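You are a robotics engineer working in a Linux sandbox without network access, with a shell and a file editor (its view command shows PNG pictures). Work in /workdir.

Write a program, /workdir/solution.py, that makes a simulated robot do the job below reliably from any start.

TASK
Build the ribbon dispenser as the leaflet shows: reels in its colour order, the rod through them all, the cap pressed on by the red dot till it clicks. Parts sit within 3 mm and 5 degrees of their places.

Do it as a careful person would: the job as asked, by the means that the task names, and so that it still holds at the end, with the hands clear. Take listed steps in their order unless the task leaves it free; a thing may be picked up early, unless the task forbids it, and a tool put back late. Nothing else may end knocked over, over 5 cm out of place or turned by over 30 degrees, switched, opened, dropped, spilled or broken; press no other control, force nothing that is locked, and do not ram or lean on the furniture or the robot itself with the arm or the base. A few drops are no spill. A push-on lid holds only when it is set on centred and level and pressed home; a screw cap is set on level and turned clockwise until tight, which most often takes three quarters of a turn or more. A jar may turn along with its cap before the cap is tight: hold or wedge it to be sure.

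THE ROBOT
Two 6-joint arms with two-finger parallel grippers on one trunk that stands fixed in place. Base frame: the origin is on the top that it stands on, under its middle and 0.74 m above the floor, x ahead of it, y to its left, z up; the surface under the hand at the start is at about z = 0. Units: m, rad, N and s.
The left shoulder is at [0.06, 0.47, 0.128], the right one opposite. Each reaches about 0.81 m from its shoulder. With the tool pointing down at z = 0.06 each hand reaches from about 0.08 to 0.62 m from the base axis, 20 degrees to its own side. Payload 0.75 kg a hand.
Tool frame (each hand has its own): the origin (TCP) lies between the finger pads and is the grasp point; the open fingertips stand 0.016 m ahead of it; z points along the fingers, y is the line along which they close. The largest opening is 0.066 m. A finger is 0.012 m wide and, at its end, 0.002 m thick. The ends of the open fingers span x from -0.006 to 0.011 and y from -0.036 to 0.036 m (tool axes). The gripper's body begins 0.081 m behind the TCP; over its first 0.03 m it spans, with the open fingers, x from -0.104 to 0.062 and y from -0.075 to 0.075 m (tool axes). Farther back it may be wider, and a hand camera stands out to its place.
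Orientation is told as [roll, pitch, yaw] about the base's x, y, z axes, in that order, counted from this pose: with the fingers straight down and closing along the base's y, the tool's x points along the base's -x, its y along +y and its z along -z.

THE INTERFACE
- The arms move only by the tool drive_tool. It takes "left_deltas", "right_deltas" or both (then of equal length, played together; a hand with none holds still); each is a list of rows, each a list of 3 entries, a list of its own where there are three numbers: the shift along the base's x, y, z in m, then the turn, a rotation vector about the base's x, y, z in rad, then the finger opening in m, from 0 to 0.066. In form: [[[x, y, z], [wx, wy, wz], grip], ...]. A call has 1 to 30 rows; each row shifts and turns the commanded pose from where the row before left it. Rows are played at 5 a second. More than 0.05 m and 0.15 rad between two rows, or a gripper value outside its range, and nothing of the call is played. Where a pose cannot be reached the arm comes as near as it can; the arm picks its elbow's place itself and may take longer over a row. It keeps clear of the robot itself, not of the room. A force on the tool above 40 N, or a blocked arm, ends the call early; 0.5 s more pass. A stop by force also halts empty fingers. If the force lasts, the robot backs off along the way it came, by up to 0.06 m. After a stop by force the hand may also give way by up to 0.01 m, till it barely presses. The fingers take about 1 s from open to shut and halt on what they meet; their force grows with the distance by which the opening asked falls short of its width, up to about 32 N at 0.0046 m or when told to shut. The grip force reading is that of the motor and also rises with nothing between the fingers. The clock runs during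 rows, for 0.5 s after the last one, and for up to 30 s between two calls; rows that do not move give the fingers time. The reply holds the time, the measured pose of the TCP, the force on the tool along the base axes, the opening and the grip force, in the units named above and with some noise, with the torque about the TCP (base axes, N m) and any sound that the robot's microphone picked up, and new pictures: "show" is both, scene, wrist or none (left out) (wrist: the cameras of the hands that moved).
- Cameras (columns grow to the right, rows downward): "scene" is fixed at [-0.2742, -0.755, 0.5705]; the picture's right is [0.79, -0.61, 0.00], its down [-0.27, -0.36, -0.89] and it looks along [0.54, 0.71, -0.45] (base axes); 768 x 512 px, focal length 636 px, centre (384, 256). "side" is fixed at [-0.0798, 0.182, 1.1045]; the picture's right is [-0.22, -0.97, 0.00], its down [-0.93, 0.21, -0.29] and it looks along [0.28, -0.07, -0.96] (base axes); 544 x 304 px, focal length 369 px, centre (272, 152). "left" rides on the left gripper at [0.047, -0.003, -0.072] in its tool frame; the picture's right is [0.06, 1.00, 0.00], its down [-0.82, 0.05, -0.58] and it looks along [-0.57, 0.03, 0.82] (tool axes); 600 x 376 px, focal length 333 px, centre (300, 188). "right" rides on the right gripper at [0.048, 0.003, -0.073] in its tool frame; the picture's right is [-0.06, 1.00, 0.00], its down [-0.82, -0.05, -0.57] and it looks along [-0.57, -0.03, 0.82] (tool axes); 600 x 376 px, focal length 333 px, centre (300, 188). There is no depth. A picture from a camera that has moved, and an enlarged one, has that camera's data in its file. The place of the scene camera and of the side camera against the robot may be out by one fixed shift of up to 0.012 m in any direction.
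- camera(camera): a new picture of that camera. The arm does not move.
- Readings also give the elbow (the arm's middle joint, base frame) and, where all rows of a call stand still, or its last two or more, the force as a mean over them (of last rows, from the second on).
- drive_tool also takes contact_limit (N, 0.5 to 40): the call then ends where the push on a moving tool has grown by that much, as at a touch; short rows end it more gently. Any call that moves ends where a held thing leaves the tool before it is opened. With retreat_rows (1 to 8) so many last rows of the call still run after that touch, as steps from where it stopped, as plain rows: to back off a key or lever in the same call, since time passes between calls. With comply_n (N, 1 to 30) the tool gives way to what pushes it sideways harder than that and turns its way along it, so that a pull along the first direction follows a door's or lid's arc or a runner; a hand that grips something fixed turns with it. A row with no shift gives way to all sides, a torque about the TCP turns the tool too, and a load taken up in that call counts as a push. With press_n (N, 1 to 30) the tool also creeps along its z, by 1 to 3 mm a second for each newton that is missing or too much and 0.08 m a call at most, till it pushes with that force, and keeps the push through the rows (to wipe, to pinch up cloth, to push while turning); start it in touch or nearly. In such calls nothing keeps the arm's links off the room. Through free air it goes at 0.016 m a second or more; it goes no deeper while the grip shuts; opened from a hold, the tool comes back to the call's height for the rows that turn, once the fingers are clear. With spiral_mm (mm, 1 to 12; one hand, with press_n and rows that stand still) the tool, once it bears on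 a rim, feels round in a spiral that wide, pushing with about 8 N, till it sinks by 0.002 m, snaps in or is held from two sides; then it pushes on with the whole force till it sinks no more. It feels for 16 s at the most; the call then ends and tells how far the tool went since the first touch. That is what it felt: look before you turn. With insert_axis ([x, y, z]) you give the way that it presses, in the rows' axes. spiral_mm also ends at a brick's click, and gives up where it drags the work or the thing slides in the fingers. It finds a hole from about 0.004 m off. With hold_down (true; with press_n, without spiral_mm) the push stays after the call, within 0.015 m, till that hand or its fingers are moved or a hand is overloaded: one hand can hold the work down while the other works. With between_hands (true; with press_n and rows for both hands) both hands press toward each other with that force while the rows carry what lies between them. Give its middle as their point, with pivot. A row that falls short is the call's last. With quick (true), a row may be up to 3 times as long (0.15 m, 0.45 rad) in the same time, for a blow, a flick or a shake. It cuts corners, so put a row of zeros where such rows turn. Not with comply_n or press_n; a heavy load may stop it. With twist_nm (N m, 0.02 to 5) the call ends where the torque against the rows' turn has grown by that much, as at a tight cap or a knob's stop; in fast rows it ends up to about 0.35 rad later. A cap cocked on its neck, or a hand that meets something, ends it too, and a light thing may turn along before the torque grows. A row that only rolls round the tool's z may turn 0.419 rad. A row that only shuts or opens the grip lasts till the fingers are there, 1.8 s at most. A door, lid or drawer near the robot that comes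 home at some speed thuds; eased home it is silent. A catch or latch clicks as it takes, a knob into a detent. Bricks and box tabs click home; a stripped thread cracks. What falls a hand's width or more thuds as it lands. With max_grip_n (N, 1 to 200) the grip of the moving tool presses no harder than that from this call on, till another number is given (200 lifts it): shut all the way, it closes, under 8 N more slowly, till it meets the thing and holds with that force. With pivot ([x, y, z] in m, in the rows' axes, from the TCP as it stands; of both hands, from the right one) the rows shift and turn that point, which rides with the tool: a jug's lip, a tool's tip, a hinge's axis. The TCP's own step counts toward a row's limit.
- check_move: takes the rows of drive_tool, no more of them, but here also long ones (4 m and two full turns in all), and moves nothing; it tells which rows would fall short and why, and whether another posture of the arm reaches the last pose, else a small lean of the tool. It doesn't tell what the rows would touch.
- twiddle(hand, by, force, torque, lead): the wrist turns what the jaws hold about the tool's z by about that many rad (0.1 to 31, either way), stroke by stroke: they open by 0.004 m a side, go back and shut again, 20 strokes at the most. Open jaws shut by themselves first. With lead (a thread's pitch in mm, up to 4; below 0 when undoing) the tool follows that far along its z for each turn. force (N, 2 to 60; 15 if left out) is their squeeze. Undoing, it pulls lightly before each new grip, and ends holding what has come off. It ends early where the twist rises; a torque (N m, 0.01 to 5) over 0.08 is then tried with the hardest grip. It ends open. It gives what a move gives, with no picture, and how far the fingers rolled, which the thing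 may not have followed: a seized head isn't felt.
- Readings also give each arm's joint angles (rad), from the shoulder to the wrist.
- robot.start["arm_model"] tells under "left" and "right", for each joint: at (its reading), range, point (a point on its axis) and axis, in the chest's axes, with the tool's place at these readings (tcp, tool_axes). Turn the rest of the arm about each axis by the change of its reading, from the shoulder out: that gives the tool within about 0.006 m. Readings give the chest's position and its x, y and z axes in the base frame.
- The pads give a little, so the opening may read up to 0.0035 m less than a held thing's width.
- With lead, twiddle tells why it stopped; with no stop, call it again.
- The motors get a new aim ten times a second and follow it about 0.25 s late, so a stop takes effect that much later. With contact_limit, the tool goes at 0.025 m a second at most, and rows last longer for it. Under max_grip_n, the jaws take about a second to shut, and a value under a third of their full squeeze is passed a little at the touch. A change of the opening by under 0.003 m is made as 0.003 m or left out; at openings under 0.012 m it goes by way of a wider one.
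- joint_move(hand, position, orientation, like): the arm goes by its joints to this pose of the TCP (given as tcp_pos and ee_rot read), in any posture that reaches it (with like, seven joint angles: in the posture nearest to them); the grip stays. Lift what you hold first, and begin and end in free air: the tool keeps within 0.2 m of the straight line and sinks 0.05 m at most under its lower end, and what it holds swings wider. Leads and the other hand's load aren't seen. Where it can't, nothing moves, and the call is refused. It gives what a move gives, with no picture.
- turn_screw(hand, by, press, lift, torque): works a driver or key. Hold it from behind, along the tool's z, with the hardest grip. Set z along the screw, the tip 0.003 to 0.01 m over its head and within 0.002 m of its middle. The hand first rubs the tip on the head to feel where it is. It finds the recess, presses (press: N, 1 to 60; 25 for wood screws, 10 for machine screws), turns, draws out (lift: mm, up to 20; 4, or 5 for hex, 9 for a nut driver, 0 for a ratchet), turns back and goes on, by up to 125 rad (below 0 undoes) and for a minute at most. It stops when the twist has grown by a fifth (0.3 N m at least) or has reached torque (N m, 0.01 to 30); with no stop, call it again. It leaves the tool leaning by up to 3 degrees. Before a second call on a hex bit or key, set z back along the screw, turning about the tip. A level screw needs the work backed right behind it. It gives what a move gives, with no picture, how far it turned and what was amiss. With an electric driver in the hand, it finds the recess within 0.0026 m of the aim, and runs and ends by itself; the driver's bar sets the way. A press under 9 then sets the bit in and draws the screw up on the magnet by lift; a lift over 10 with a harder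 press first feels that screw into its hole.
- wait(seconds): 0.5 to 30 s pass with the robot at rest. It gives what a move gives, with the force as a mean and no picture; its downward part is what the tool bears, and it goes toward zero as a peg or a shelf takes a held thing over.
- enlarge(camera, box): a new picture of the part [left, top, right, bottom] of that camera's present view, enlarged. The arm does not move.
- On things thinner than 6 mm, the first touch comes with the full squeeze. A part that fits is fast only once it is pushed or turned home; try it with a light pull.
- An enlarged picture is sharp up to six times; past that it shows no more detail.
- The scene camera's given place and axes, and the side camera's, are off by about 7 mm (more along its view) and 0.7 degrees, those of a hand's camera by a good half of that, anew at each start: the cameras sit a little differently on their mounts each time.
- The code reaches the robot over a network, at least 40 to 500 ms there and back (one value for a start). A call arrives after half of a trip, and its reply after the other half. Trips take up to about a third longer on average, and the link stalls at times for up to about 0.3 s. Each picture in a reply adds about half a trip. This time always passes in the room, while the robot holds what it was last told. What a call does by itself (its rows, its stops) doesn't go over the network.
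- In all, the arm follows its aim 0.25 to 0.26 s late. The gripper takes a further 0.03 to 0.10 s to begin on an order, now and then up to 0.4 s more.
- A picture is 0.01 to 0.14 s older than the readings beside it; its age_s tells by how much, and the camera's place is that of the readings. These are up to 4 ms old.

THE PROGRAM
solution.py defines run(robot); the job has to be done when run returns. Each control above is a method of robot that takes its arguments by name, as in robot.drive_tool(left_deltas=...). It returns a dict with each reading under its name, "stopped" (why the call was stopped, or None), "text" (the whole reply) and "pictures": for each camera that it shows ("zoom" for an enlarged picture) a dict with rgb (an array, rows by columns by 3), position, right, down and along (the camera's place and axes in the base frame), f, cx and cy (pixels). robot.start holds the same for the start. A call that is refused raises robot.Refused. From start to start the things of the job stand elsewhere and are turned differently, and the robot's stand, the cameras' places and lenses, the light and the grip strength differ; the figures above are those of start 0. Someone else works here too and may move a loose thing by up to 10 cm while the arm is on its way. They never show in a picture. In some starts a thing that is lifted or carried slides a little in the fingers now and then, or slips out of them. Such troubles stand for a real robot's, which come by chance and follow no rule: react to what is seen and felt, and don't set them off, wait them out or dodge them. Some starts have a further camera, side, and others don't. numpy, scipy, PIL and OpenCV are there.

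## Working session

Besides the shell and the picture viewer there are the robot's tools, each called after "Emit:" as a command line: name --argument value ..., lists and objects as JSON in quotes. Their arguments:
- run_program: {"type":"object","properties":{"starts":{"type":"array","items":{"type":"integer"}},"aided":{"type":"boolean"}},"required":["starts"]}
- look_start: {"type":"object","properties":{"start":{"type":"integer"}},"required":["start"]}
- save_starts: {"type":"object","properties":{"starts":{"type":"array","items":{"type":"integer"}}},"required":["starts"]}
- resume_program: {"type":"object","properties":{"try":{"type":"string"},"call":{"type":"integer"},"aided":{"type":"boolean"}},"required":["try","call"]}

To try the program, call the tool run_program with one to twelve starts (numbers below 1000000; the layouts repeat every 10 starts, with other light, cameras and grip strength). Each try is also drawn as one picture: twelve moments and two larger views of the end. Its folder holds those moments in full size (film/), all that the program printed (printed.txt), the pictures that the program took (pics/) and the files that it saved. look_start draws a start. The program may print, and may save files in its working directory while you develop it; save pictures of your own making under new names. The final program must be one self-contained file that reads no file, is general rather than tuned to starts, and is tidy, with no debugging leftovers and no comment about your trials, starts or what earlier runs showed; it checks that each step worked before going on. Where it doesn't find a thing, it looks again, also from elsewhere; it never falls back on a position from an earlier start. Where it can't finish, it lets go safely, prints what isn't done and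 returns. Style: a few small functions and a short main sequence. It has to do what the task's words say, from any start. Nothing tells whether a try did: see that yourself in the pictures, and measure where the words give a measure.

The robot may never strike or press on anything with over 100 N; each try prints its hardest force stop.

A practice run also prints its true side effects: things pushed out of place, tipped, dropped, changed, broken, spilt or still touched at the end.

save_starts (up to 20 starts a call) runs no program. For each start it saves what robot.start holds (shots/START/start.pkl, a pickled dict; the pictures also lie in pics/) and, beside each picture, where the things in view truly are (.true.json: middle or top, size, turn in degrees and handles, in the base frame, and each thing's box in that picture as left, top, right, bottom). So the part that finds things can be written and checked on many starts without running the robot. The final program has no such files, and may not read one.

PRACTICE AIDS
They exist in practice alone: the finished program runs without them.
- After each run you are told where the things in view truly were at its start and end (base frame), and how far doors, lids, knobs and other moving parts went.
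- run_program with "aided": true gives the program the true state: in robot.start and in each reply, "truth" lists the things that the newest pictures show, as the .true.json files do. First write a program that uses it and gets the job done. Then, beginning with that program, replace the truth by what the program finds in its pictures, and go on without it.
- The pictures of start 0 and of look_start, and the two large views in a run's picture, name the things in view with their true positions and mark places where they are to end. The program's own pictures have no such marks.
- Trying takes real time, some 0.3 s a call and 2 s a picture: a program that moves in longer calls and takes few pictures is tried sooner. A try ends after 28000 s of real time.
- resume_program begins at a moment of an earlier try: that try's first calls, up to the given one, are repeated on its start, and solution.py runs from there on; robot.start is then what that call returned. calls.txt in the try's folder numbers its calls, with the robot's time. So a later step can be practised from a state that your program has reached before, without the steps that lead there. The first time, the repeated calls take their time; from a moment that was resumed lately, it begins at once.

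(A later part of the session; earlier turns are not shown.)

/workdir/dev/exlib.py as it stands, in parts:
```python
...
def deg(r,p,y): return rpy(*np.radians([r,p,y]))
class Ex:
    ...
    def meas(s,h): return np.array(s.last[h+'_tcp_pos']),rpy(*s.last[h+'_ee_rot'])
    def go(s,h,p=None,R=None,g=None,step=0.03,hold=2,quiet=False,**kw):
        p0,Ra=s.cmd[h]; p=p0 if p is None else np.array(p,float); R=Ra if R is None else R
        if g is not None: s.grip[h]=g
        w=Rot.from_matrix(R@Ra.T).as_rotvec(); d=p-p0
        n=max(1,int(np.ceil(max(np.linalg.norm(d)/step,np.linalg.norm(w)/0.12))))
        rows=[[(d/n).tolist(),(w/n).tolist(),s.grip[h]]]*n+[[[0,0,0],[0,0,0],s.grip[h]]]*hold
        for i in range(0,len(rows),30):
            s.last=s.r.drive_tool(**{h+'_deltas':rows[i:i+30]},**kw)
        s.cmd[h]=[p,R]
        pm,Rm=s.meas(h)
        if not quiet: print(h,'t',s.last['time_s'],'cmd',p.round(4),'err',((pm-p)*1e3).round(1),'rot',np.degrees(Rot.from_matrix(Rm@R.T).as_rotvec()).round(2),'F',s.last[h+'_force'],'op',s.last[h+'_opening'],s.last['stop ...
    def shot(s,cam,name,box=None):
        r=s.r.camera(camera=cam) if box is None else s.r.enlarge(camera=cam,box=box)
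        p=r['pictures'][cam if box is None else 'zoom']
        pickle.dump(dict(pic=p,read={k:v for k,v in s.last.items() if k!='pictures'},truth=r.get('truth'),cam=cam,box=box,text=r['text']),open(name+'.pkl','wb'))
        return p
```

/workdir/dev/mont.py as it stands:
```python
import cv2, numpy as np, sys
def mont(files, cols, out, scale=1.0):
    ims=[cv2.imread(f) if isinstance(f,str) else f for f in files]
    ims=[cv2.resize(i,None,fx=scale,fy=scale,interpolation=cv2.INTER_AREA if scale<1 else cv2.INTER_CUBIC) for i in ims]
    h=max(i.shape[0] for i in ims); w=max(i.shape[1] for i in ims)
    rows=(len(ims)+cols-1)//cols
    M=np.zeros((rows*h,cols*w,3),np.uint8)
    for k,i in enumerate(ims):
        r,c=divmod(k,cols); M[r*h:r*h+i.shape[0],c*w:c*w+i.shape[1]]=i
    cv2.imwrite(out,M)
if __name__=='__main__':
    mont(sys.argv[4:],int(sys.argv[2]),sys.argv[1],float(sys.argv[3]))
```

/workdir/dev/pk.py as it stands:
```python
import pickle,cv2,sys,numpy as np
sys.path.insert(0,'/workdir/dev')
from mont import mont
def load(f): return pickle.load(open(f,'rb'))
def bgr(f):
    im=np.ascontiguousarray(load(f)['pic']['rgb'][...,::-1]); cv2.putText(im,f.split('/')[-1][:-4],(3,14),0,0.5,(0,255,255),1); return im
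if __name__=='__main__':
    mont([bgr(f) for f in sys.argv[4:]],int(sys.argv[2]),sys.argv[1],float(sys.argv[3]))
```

View /workdir/dev/m1.png

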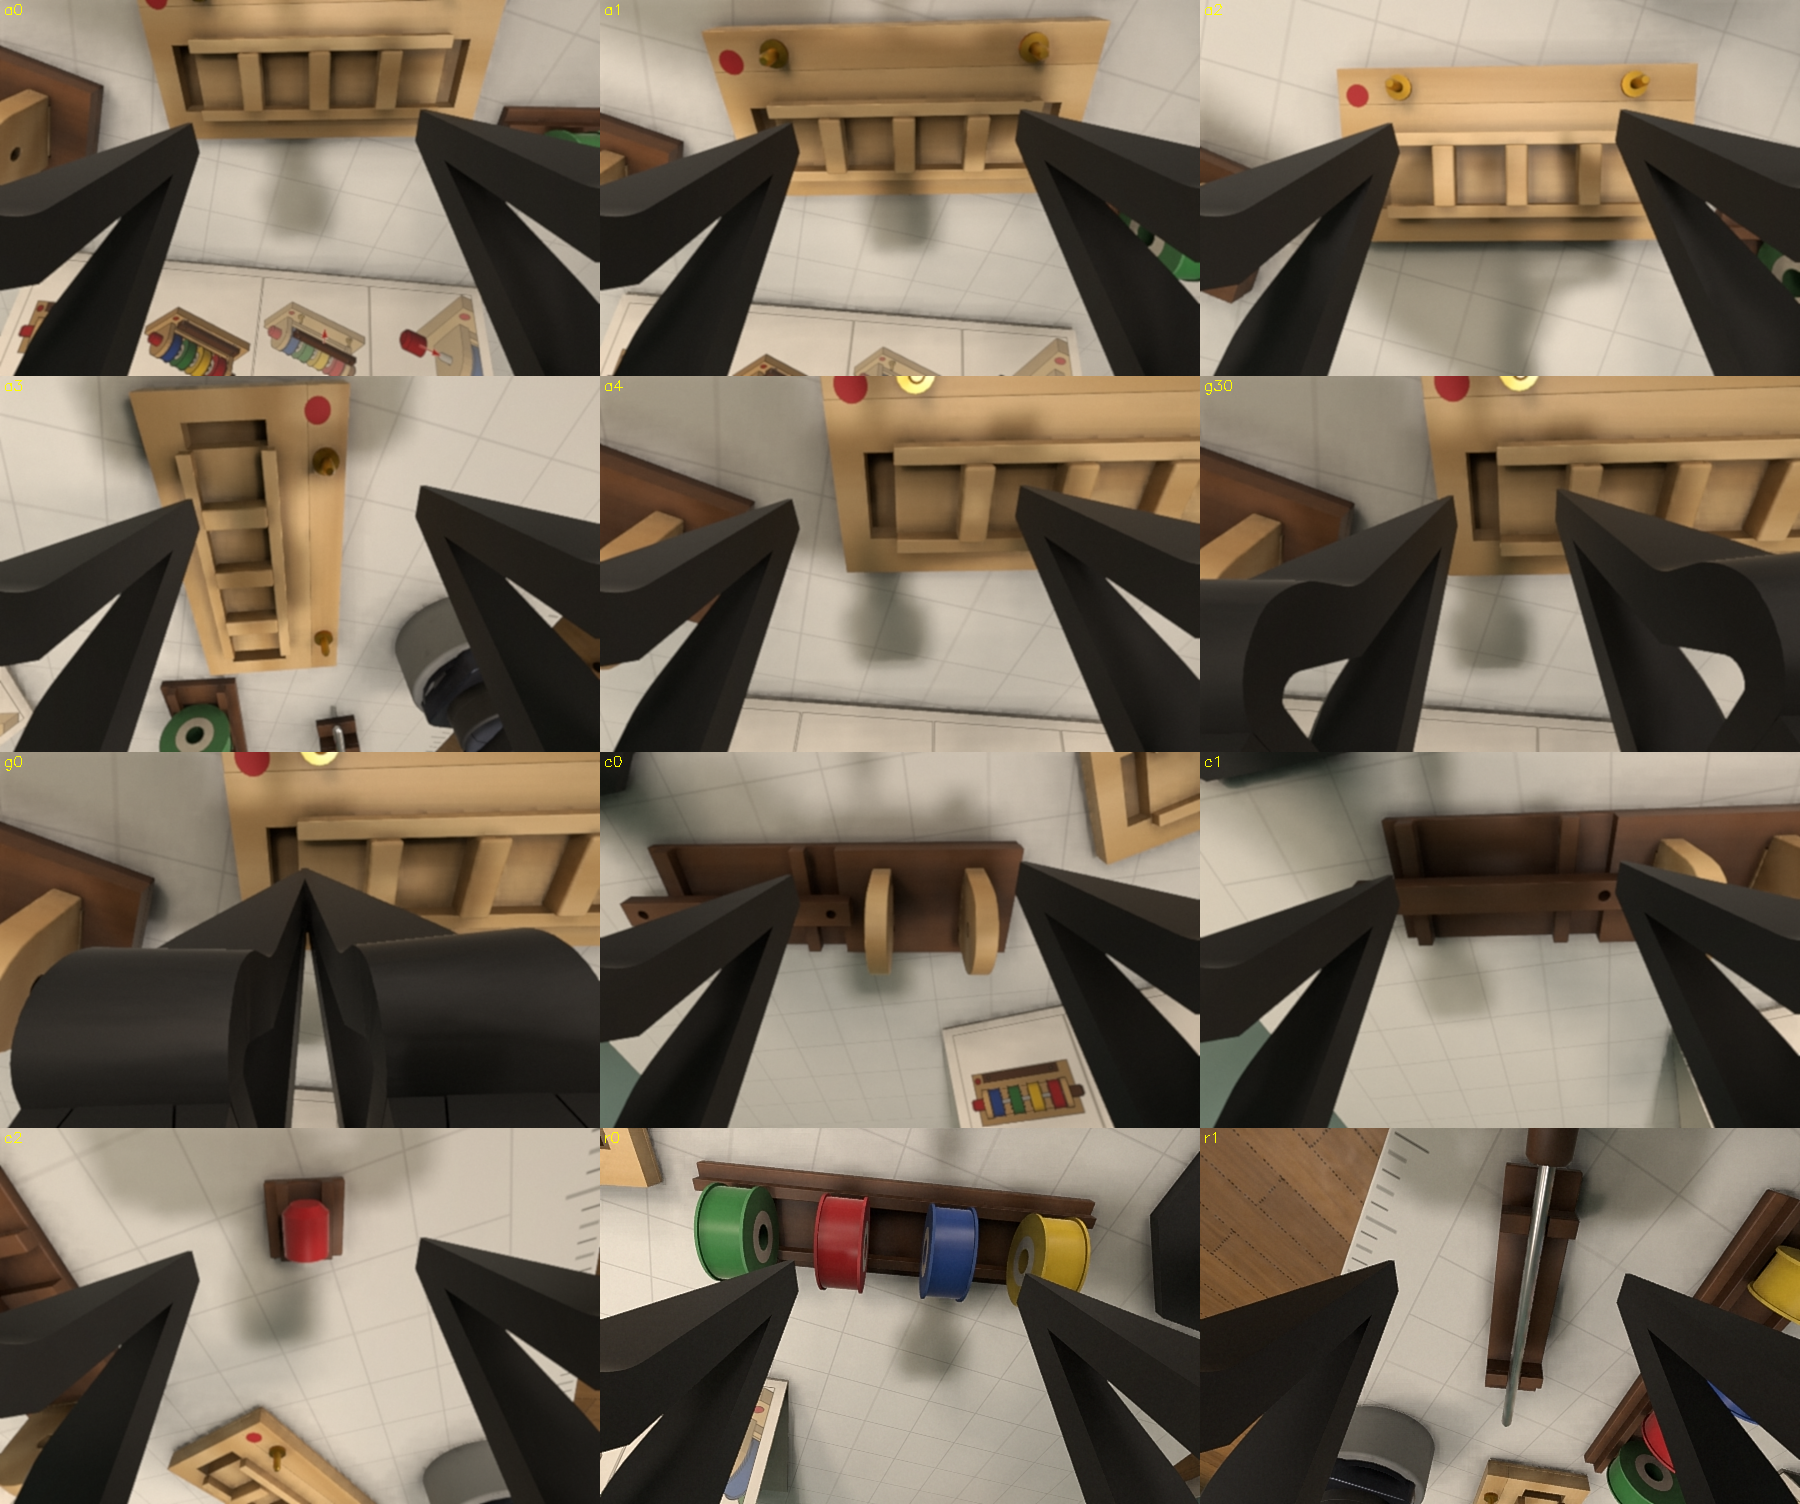

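```bash
cd /workdir; python3 dev/pk.py dev/m1.png 2 1.2 runs/003_start4/{a1z,a2z,a3z,s0}.pkl; python3 -c "
import pickle
d=pickle.load(open('runs/003_start4/a2z.pkl','rb'));print({k:(v.shape if k=='rgb' else v) for k,v in d['pic'].items()}); print(d['text']); print(d['truth'])
d=pickle.load(open('runs/003_start4/a2.pkl','rb'));print({k:(v.shape if k=='rgb' else v) for k,v in d['pic'].items()}); print(d['text']); print(d['read'].keys())
"; tail -5 runs/003_start4/calls.txt
```

```text
{'position': array([ 0.1588, -0.0521,  0.207 ]), 'right': array([-0.2419,  0.9694, -0.0406]), 'down': array([0.9517, 0.2452, 0.1848]), 'along': array([ 0.1892,  0.006 , -0.982 ]), 'f': 665.8, 'cx': 300.0, 'cy': 276.0, 'age_s': 0.117, 'rgb': (376, 600, 3)}
2.00 times; it has an f, cx and cy of its own
[{'name': 'dispenser base', 'centre': [0.173, -0.049, 0.018], 'size': [0.2, 0.1, 0.035], 'yaw': -73.0, 'tilt': 0, 'foot_top_z': [0.0, 0.035]}, {'name': 'dispenser cheek', 'centre': [0.267, -0.218, 0.043], 'size': [0.012, 0.056, 0.069], 'yaw': -98.0, 'tilt': 0, 'foot_top_z': [0.008, 0.077]}, {'name': 'dispenser cheek', 'centre': [0.258, -0.277, 0.043], 'size': [0.012, 0.056, 0.069], 'yaw': -98.0, 'tilt': 0, 'foot_top_z': [0.008, 0.077]}, {'name': 'red satin reel', 'centre': [0.178, 0.183, 0.038], 'size': [0.024, 0.056, 0.056], 'yaw': -75.0, 'tilt': 0, 'foot_top_z': [0.01, 0.066]}, {'name': 'yellow satin reel', 'centre': [0.147, 0.3, 0.038], 'size': [0.024, 0.056, 0.056], 'yaw': -75.0, 'tilt': 0, 'foot_top_z': [0.01, 0.066]}, {'name': 'green satin reel', 'centre': [0.193, 0.125, 0.038], 'size': [0.024, 0.056, 0.056], 'yaw': -75.0, 'tilt': 0, 'foot_top_z': [0.01, 0.066]}, {'name': 'blue satin reel', 'centre': [0.162, 0.241, 0.038], 'size': [0.024, 0.056, 0.056], 'yaw': -75.0, 'tilt': 0, 'foot_top_z':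 [0.01, 0.066]}, {'name': 'guide bar', 'centre': [0.244, -0.376, 0.024], 'size': [0.156, 0.018, 0.012], 'yaw': -98.0, 'tilt': 0, 'foot_top_z': [0.018, 0.03]}, {'name': 'reel rod', 'centre': [0.028, 0.206, 0.024], 'size': [0.022, 0.022, 0.213], 'yaw': 24.0, 'tilt': 90, 'foot_top_z': [0.011, 0.037]}, {'name': 'red rod cap', 'centre': [0.075, -0.286, 0.02], 'size': [0.022, 0.022, 0.025], 'yaw': 73.0, 'tilt': 90, 'foot_top_z': [0.009, 0.031]}, {'name': 'cap rest', 'centre': [0.075, -0.286, 0.006], 'size': [0.04, 0.04, 0.012], 'yaw': -107.0, 'tilt': 0, 'foot_top_z': [0.0, 0.013]}, {'name': 'parts board', 'centre': [0.253, -0.312, 0.009], 'size': [0.25, 0.08, 0.018], 'yaw': -98.0, 'tilt': 0, 'foot_top_z': [0.0, 0.018]}, {'name': 'leaflet', 'centre': [0.467, -0.025, 0.133], 'size': [0.42, 0.193, 0.265], 'yaw': -81.0, 'tilt': 0, 'foot_top_z': [0.0, 0.265]}, {'name': 'reel cradle', 'centre': [0.17, 0.212, 0.008], 'size': [0.25, 0.064, 0.016], 'yaw': -75.0, 'tilt': 0, 'foot_top_z': [0.0, 0.016]}, {'name': 'rod rest', 'centre': [0.031, 0.202, 0.012], 'size': [0.16, 0.04, 0.024], 'yaw': -66.0, 'tilt': 0, 'foot_top_z': [0.0, 0.024]}, {'name': 'orange overlock cone', 'centre': [0.53, 0.455, 0.051], 'size': [0.066, 0.066, 0.101], 'yaw': -90.0, 'tilt': 0, 'foot_top_z': [0.0, 0.101]}]
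{'position': array([ 0.1587, -0.0522,  0.207 ]), 'right': array([-0.242 ,  0.9694, -0.0408]), 'down': array([0.9517, 0.2453, 0.1847]), 'along': array([ 0.1891,  0.0058, -0.982 ]), 'f': 332.9, 'cx': 300.0, 'cy': 188.0, 'age_s': 0.116, 'rgb': (376, 600, 3)}
taken
dict_keys(['stopped', 'text', 'time_s', 'left_tcp_pos', 'left_ee_rot', 'left_force', 'left_mean force', 'left_moment', 'left_opening', 'left_gripper_force', 'left_joint angles', 'left_elbow', 'right_tcp_pos', 'right_ee_rot', 'right_force', 'right_mean force', 'right_moment', 'right_opening', 'right_gripper_force', 'right_joint angles', 'right_elbow', "right joints allow a turn about the tool's z of", 'chest position', 'chest axes', 'truth'])
78 109.6 s drive_tool
79 110.0 s camera
80 113.9 s drive_tool
81 114.2 s camera
82 114.8 s camera
```

View /workdir/dev/m1.png

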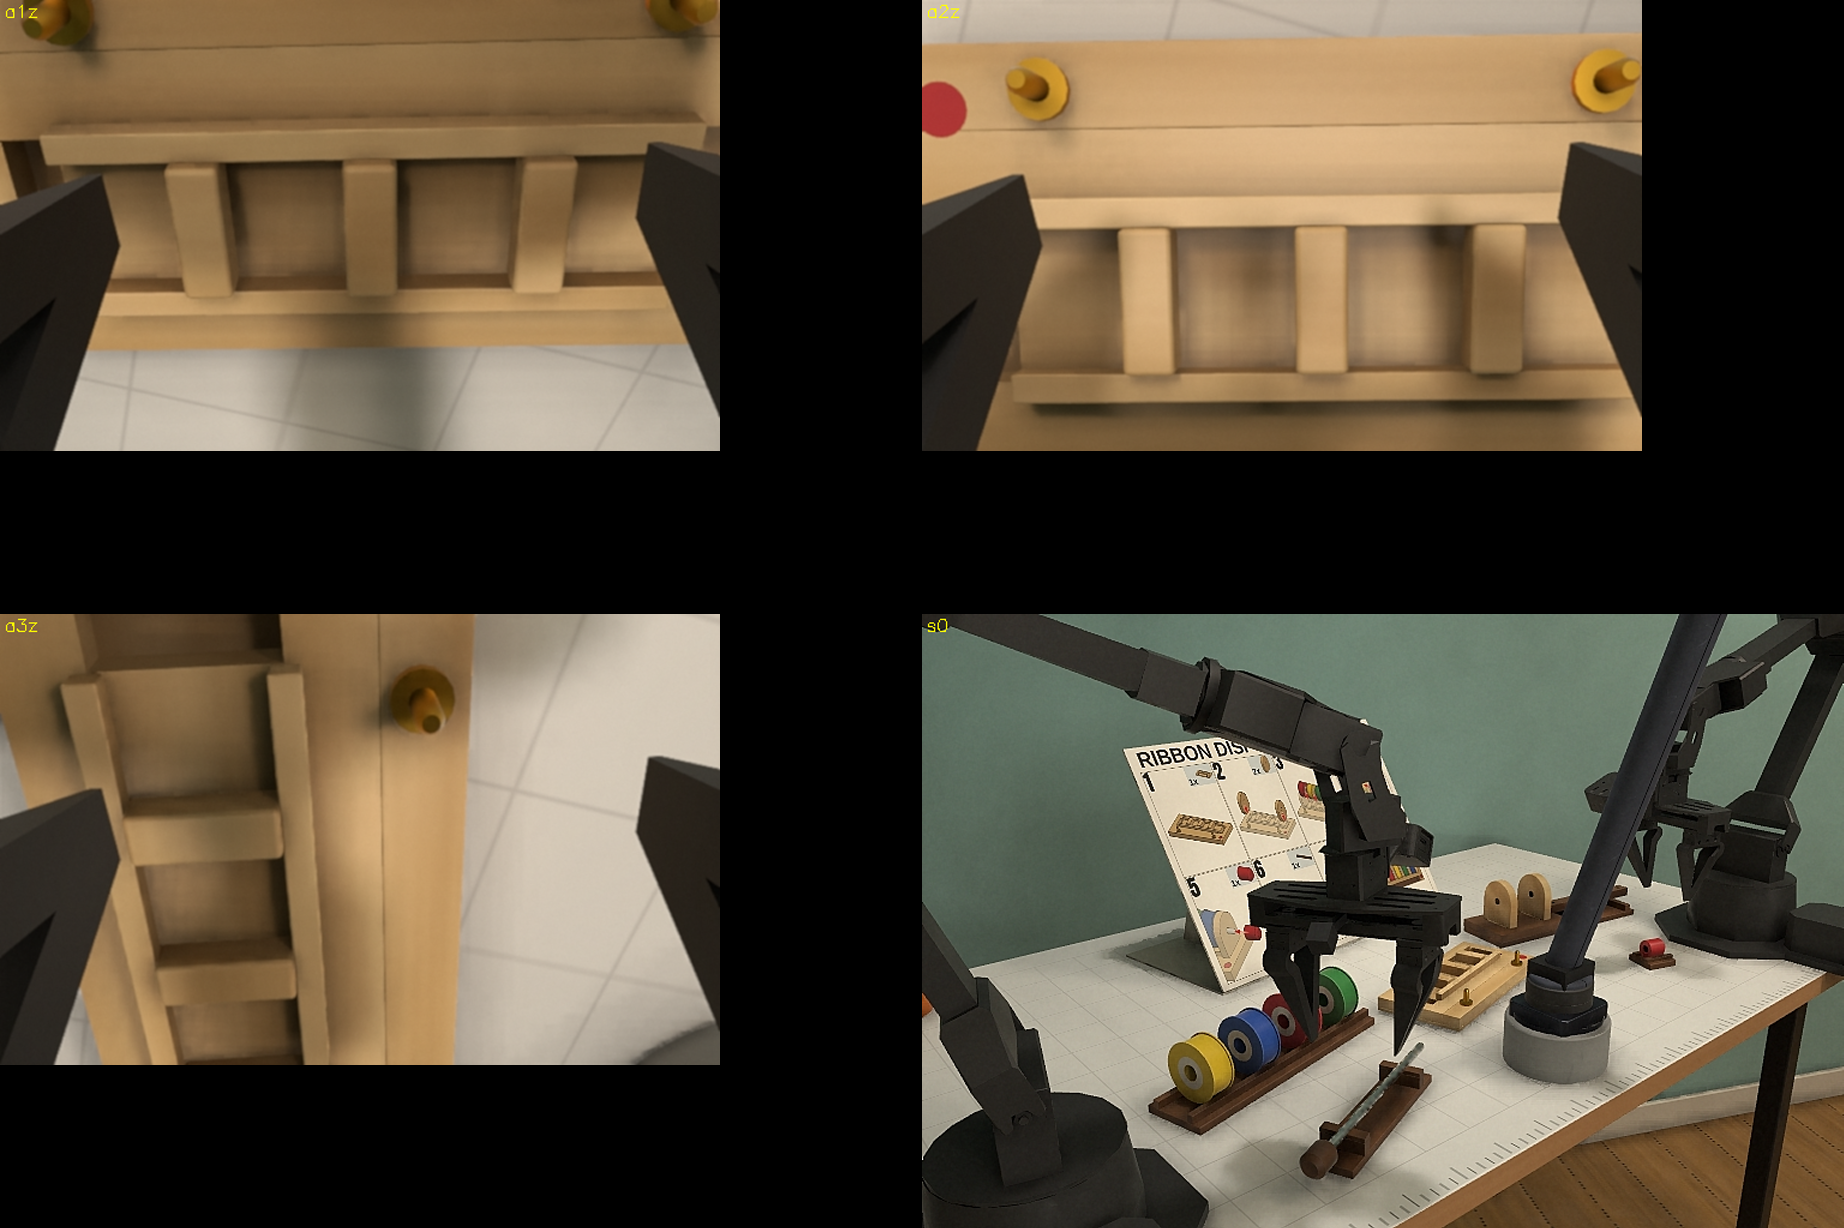

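```bash
cd /workdir; python3 - <<'E'
s=open('dev/exlib.py').read()
s=s.replace("        pm,Rm=s.meas(h)\n","        pm,Rm=s.meas(h)\n        s.log.append(dict(h=h,p=p.copy(),R=R.copy(),read={k:v for k,v in s.last.items() if k not in('pictures','truth','text')}))\n")
s+='''    def look(s,h,target,dist,pitch,yaw,name,zoom=True,roll=0):
        R=deg(roll,pitch,yaw); a=R@np.array([-0.57,0,0.82]); c=np.array(target)-dist*a
        s.go(h,c-R@np.array([0.047,0,-0.072]),R,quiet=True)
        s.shot(h,name)
        if zoom: s.shot(h,name+'z',[200,119,420,257])
'''
open('dev/exlib.py','w').write(s)
E
cat dev/exlib.py > solution.py; cat >> solution.py <<'E'
def run(robot):
    e=Ex(robot)
    b=np.array([0.173,-0.049,0.016]); ux=np.array([np.cos(np.radians(-73)),np.sin(np.radians(-73)),0])
    e.go('right',[0.25,-0.3,0.2],deg(0,0,0))
    e.look('right',b,0.33,35,17,'b0')
    e.look('right',b+0.055*ux,0.19,35,17,'b1')
    e.look('right',b-0.055*ux,0.19,35,17,'b2')
    e.look('right',b+0.055*ux,0.2,0,90,'b3')
    e.look('right',b+0.055*ux,0.22,-15,60,'b4')
    e.look('right',[0.267,-0.218,0.05],0.2,-10,60,'k0')
    e.look('right',[0.258,-0.277,0.05],0.18,0,40,'k1')
    e.look('right',[0.262,-0.25,0.04],0.2,35,-8,'k2')
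    e.look('right',[0.244,-0.376,0.03],0.25,35,-8,'k3')
    e.look('right',[0.25,-0.33,0.03],0.16,10,30,'k4')
    e.look('right',[0.238,-0.42,0.03],0.16,0,-30,'k5')
    e.look('right',[0.075,-0.286,0.02],0.16,35,73,'p0')
    e.look('right',[0.075,-0.286,0.02],0.16,20,0,'p1')
    e.look('right',[0.075,-0.286,0.02],0.16,0,-50,'p2')
    e.go('right',[0.25,-0.35,0.2],deg(0,0,0))
    e.go('left',[0.2,0.25,0.2],deg(0,0,0))
    e.look('left',b-0.055*ux,0.2,0,-73,'b5')
    e.look('left',b-0.055*ux,0.22,-15,-40,'b6')
    e.look('left',[0.17,0.212,0.02],0.36,35,15,'r0')
    e.look('left',[0.178,0.183,0.038],0.2,35,15,'r1')
    e.look('left',[0.178,0.183,0.038],0.2,0,-30,'r2')
    e.look('left',[0.193,0.125,0.02],0.2,20,15,'r3')
    e.look('left',[0.028,0.206,0.024],0.33,35,-66,'d0')
    e.look('left',[-0.005,0.28,0.024],0.17,35,-66,'d1')
    e.look('left',[0.06,0.135,0.024],0.17,35,-66,'d2')
    e.look('left',[0.06,0.135,0.024],0.19,10,-20,'d3')
    e.look('left',[-0.005,0.28,0.024],0.19,10,-20,'d4')
    e.go('left',[0.2,0.25,0.2],deg(0,0,0))
    for h in('left','right'):
        for g in [0.066,0.056,0.04,0.024,0.012,0.0]:
            e.go(h,g=g,hold=6); e.shot(h,'f%s%d'%(h[0],round(g*1000)))
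    pickle.dump(e.log,open('log.pkl','wb'))
E
```

```text
(no output)
```

Emit:
run_program --starts '[4]'

```text
start 4: the program ran to its end; ended at 142 s after 103 calls; force stops 0; side effects: none; picture: runs/004_start4/film.png
truly, at the start (base frame, m): dispenser base middle [0.173, -0.049, 0.018], turned -73.0 degrees; dispenser cheek middle [0.267, -0.218, 0.043], turned -98.0 degrees; dispenser cheek middle [0.258, -0.277, 0.043], turned -98.0 degrees; red satin reel middle [0.178, 0.183, 0.038], turned -75.0 degrees; yellow satin reel middle [0.147, 0.3, 0.038], turned -75.0 degrees; green satin reel middle [0.193, 0.125, 0.038], turned -75.0 degrees; blue satin reel middle [0.162, 0.241, 0.038], turned -75.0 degrees; guide bar middle [0.244, -0.376, 0.024], turned -98.0 degrees; reel rod middle [0.028, 0.206, 0.024], turned 24.0 degrees; red rod cap middle [0.075, -0.286, 0.02], turned 73.0 degrees; parts board middle [0.253, -0.312, 0.009], turned -98.0 degrees; orange overlock cone middle [0.53, 0.455, 0.051], turned -90.0 degrees; reel cradle middle [0.17, 0.212, 0.008], turned -75.0 degrees; teal overlock cone middle [0.55, 0.53, 0.051], turned -90.0 degrees; cap rest middle [0.075, -0.286, 0.006], turned -107.0 degrees
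truly, at the end (base frame, m): dispenser base middle [0.173, -0.049, 0.018], turned -73.0 degrees; dispenser cheek middle [0.267, -0.218, 0.043], turned -98.0 degrees; dispenser cheek middle [0.258, -0.277, 0.043], turned -98.0 degrees; red satin reel middle [0.178, 0.183, 0.038], turned -75.0 degrees; yellow satin reel middle [0.147, 0.3, 0.038], turned -75.0 degrees; green satin reel middle [0.193, 0.125, 0.038], turned -75.0 degrees; blue satin reel middle [0.162, 0.241, 0.038], turned -75.0 degrees; guide bar middle [0.244, -0.376, 0.024], turned -98.0 degrees; reel rod middle [0.028, 0.206, 0.024], turned 24.0 degrees; red rod cap middle [0.075, -0.286, 0.02], turned 73.0 degrees; reel cradle middle [0.17, 0.212, 0.008], turned -75.0 degrees; rod rest middle [0.031, 0.202, 0.012], turned -66.0 degrees; parts board middle [0.253, -0.312, 0.009], turned -98.0 degrees; leaflet middle [0.467, -0.025, 0.133], turned -81.0 degrees; cap rest middle [0.075, -0.286, 0.006], turned -107.0 degrees; orange overlock cone middle [0.53, 0.455, 0.051], turned -90.0 degrees
right t 2.7 cmd [ 0.25 -0.3   0.2 ] err [2.1 0.3 1.4] rot [-0.69  0.17 -0.11] F [7.9, 5.8, 4.0] op 0.0661 None
right t 54.5 cmd [ 0.25 -0.35  0.2 ] err [ 137.3 -135.2    9.1] rot [-3.11  1.42 31.27] F [-10.4, 0.9, -6.3] op 0.0661 None
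left t 57.2 cmd [0.2  0.25 0.2 ] err [-1.3 -0.6 -3.4] rot [ 0.69  0.11 -0.12] F [4.8, -6.2, 4.2] op 0.0661 None
left t 105.0 cmd [0.2  0.25 0.2 ] err [-5.9  1.5  0.7] rot [ 0.   -0.29  0.  ] F [-4.7, 6.5, -6.0] op 0.0661 None
left t 107.3 cmd [0.2  0.25 0.2 ] err [-5.6  1.2  1.1] rot [-0.11 -0.29 -0.  ] F [-4.8, 5.1, -4.3] op 0.0661 None
left t 110.4 cmd [0.2  0.25 0.2 ] err [-5.3  1.2  1.7] rot [-0.06 -0.4   0.11] F [-2.4, 3.9, -1.8] op 0.056 None
left t 113.5 cmd [0.2  0.25 0.2 ] err [-5.1  1.1  1.7] rot [-0.06 -0.4   0.11] F [-1.1, 2.2, 0.6] op 0.04 None
left t 116.5 cmd [0.2  0.25 0.2 ] err [-4.9  1.1  1.7] rot [-0.06 -0.4  -0.  ] F [-0.9, 1.3, -0.2] op 0.0241 None
left t 119.6 cmd [0.2  0.25 0.2 ] err [-4.8  0.9  1.7] rot [ 0.   -0.52  0.  ] F [-2.2, 3.6, -2.6] op 0.0119 None
left t 122.7 cmd [0.2  0.25 0.2 ] err [-4.7  0.9  1.6] rot [ 0.   -0.52  0.  ] F [0.8, 0.3, 0.6] op 0.0 None
right t 125.5 cmd [ 0.25 -0.35  0.2 ] err [ 139.4 -136.5    9. ] rot [-3.1   1.61 31.15] F [-1.0, -0.4, 0.5] op 0.0661 None
right t 128.6 cmd [ 0.25 -0.35  0.2 ] err [ 139.4 -136.5    9.3] rot [-3.1   1.61 31.15] F [-4.4, 0.2, -3.5] op 0.056 None
right t 131.7 cmd [ 0.25 -0.35  0.2 ] err [ 139.5 -136.5    9.4] rot [-3.1   1.61 31.15] F [-1.4, -0.5, -0.5] op 0.04 None
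right t 134.7 cmd [ 0.25 -0.35  0.2 ] err [ 139.4 -136.5    9.4] rot [-2.97  1.58 31.15] F [-1.7, -0.3, -0.6] op 0.0241 None
right t 137.8 cmd [ 0.25 -0.35  0.2 ] err [ 139.6 -136.5    9.7] rot [-2.97  1.58 31.15] F [-4.9, -0.3, -2.7] op 0.0119 None
right t 140.9 cmd [ 0.25 -0.35  0.2 ] err [ 139.6 -136.5    9.6] rot [-2.97  1.58 31.15] F [0.9, -0.2, 1.3] op 0.0 None
```

```bash
cd /workdir; python3 - <<'E'
import pickle,numpy as np
L=pickle.load(open('runs/004_start4/log.pkl','rb'))
for l in L[9:17]:
    h=l['h'];r=l['read'];print(h,l['p'].round(3),((r[h+'_tcp_pos']-l['p'])*1e3).round(1),r[h+'_joint angles'],r['stopped'],[k for k in r if not k.startswith(('left','right','chest','time','stopped'))])
for n in ['p1','p2']: print(pickle.load(open(f'runs/004_start4/{n}.pkl','rb'))['read']['text'][:700])
E
python3 dev/pk.py dev/m1.png 3 1 runs/004_start4/{b0z,b1z,b2z,b3z,b4z,b5z,b6z,k0z,k1z,k2z,k3z,k4z}.pkl
```

```text
right [ 0.242 -0.376  0.194] [ 5.  -2.8 -0.6] [0.246, -0.136, 0.0, 1.962, 0.229, 1.876, 0.396] None []
right [ 0.221 -0.347  0.096] [ 0.5 -3.3 -0.4] [0.618, -0.297, 0.0, 2.353, 0.023, 1.255, 0.096] None []
right [ 0.2   -0.398  0.089] [-0.5 -4.1  1.9] [0.469, -0.604, 0.0, 2.578, -0.012, 1.166, 0.997] None []
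right [ 0.074 -0.288  0.094] [ 110.8 -104.    -3. ] [0.571, -0.578, 0.0, 2.567, -0.01, 1.218, 0.908] None []
right [ 0.054 -0.286  0.091] [ 131.5 -106.     0.6] [0.571, -0.578, 0.0, 2.564, -0.01, 1.22, 0.906] None []
right [ 0.047 -0.252  0.079] [ 138.7 -139.6   12.7] [0.571, -0.578, 0.0, 2.562, -0.01, 1.222, 0.906] None []
right [ 0.25 -0.35  0.2 ] [ 137.3 -135.2    9.1] [-0.012, -0.098, 0.0, 1.749, -0.059, 1.499, -0.553] None []
left [0.2  0.25 0.2 ] [-1.3 -0.6 -3.4] [1.012, -0.311, 0.0, 2.0, -0.003, 1.463, 1.011] None []
time_s: 48.0
left_tcp_pos: [0.3304, 0.3495, 0.3231]
left_ee_rot: [-0.002, 0.009, 0.002]
left_force: [0.5, 0.0, 1.0]
left_moment: [0.01, 0.0, 0.01]
left_opening: 0.0661
left_gripper_force: 0.0
left_joint angles: [0.415, -0.161, 0.0, 1.429, 0.005, 1.88, 0.417]
left_elbow: [0.0699, 0.4659, 0.4342]
right_tcp_pos: [0.1852, -0.392, 0.0913]
right_ee_rot: [-0.058, 0.031, -0.334]
right_force: [-2.7, -4.6, -4.1]
right_moment: [0.11, -0.24, 0.0]
right_opening: 0.0661
right_gripper_force: 0.2
right_joint angles: [0.571, -0.578, 0.0, 2.564, -0.01, 1.22, 0.906]
right_elbow: [-0.0361, -0.532, 0.4121]
right hand out of reach, approached as far as the arm can: row 1 (row 1: the arm would meet the robot's bod
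time_s: 50.3
left_tcp_pos: [0.3304, 0.3495, 0.3231]
left_ee_rot: [-0.002, 0.009, 0.002]
left_force: [-0.4, 0.0, 0.4]
left_moment: [0.03, -0.04, 0.01]
left_opening: 0.0661
left_gripper_force: 0.1
left_joint angles: [0.415, -0.161, 0.0, 1.429, 0.005, 1.88, 0.417]
left_elbow: [0.0699, 0.4659, 0.4342]
right_tcp_pos: [0.1853, -0.3917, 0.0919]
right_ee_rot: [-0.058, 0.033, -0.334]
right_force: [-3.5, -3.7, -3.0]
right_moment: [0.04, -0.25, 0.06]
right_opening: 0.0661
right_gripper_force: 0.1
right_joint angles: [0.571, -0.578, 0.0, 2.562, -0.01, 1.222, 0.906]
right_elbow: [-0.0361, -0.5312, 0.412]
right hand out of reach, approached as far as the arm can: row 1 (row 1: the arm would meet the robot
```

View /workdir/dev/m1.png

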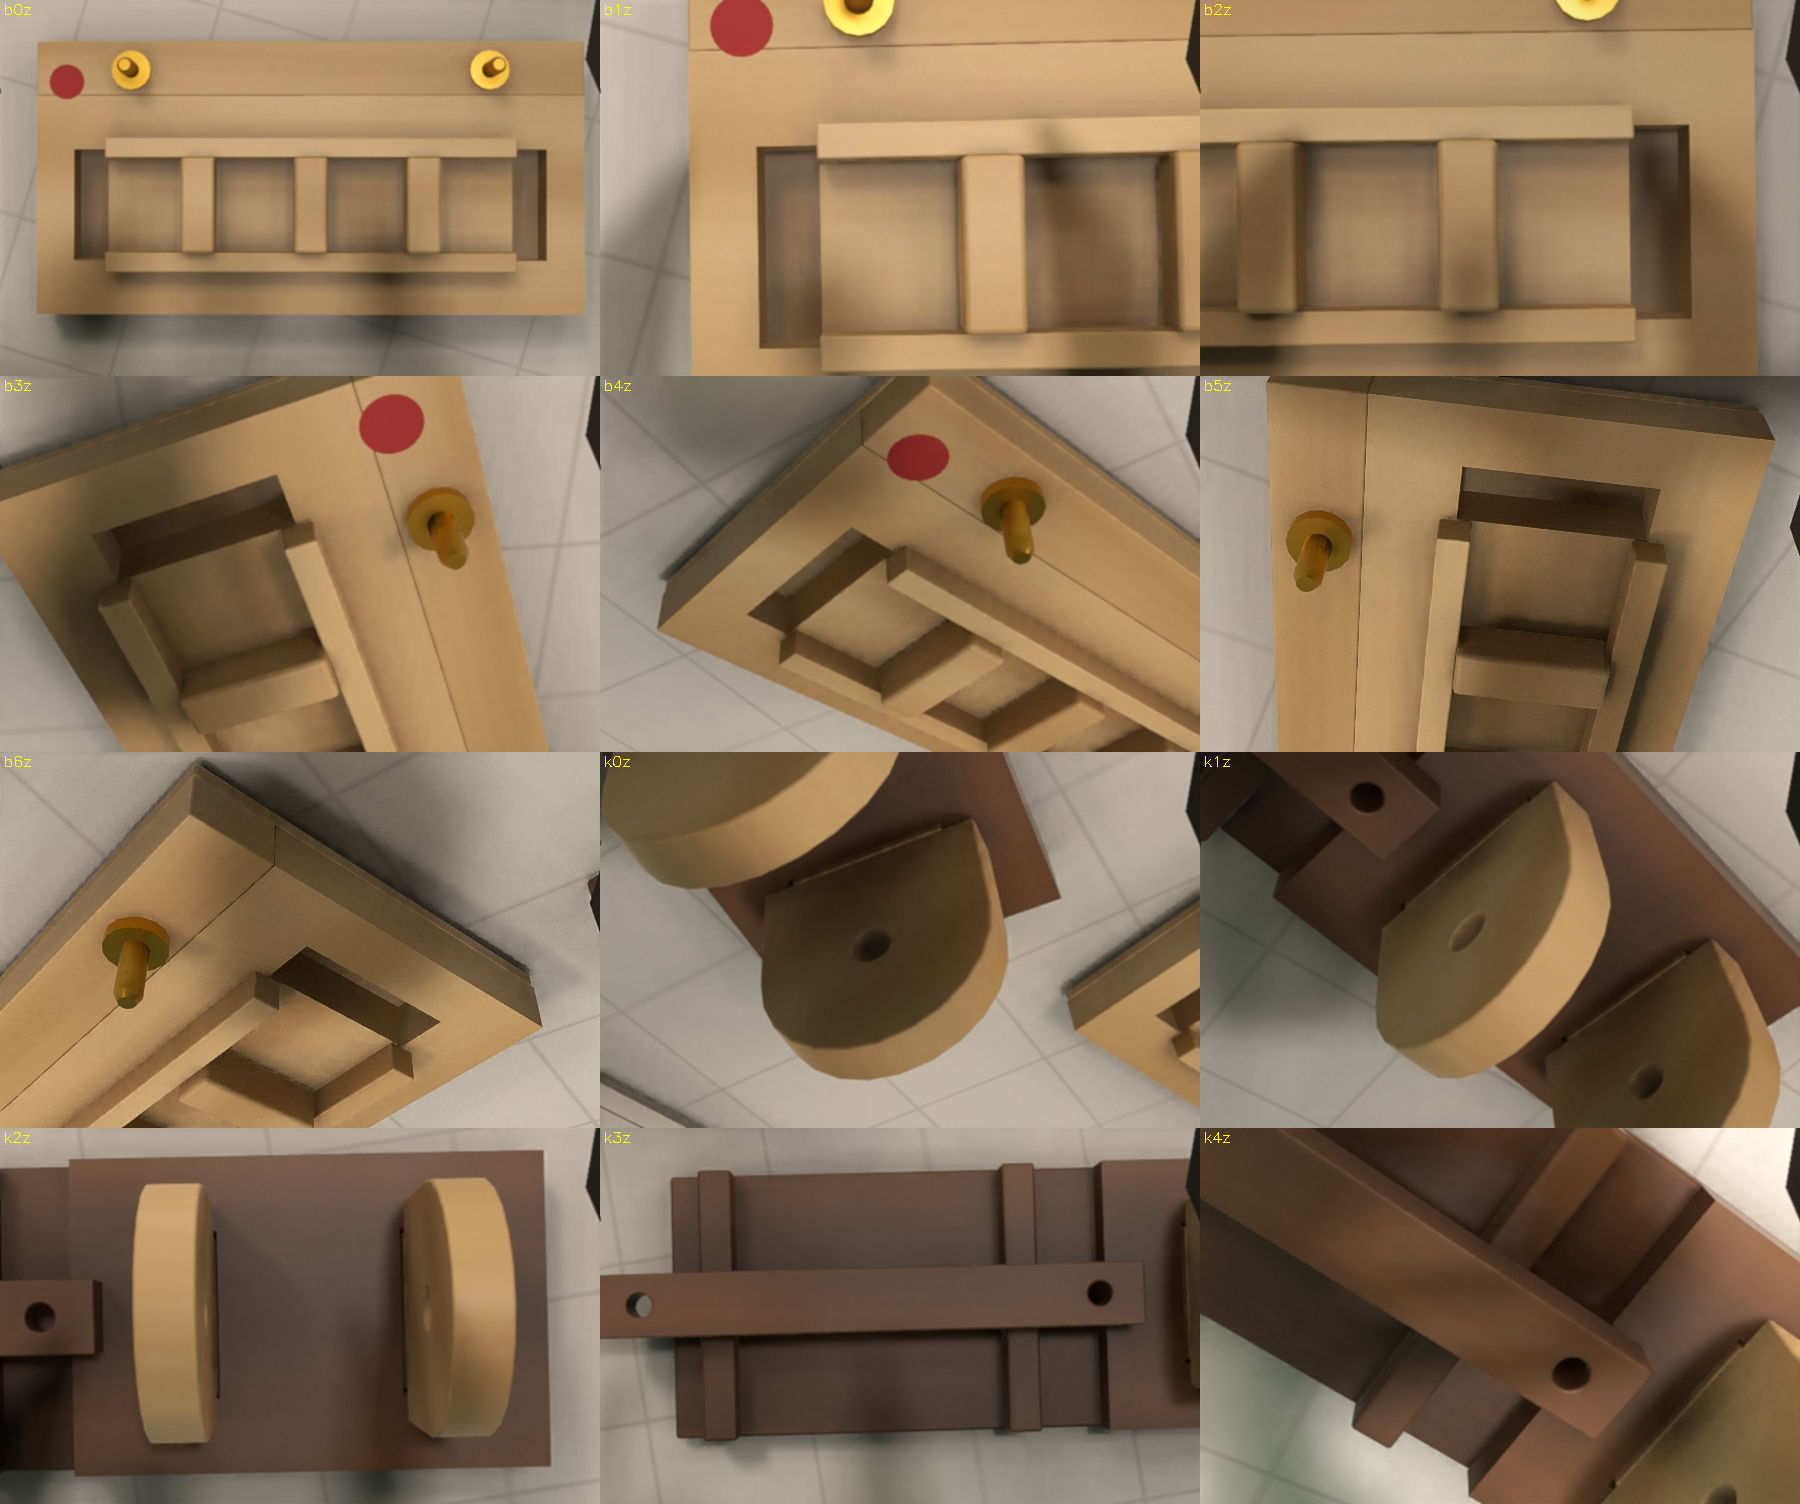

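```bash
cd /workdir; python3 - <<'E'
import pickle,numpy as np
for n in ['p0','p1']: print(pickle.load(open(f'runs/004_start4/{n}.pkl','rb'))['read']['text'].split('right_elbow')[1])
E
python3 dev/pk.py dev/m1.png 3 1 runs/004_start4/{k5z,r0z,r1z,r2z,r3z,d0z,d1z,d2z,d3z,d4z,fl24,fl12}.pkl
```

```text
: [-0.036, -0.5311, 0.4119]
right hand out of reach, approached as far as the arm can: row 3 (row 3: the arm would meet the robot's body; short by 0.012 m and 0.122 rad)
right joints allow a turn about the tool's z of: [0.0, -1.745]
chest position: [0.0, 0.0001, 0.128]
chest axes: [[1.0, 0.0, 0.0], [0.0, 1.0, 0.0], [0.0, 0.0, 1.0]]
: [-0.0361, -0.532, 0.4121]
right hand out of reach, approached as far as the arm can: row 1 (row 1: the arm would meet the robot's body; short by 0.002 m and 0.122 rad)
right joints allow a turn about the tool's z of: [0.0, -1.745]
chest position: [0.0, 0.0001, 0.128]
chest axes: [[1.0, 0.0, 0.0], [0.0, 1.0, 0.0], [0.0, 0.0, 1.0]]
```

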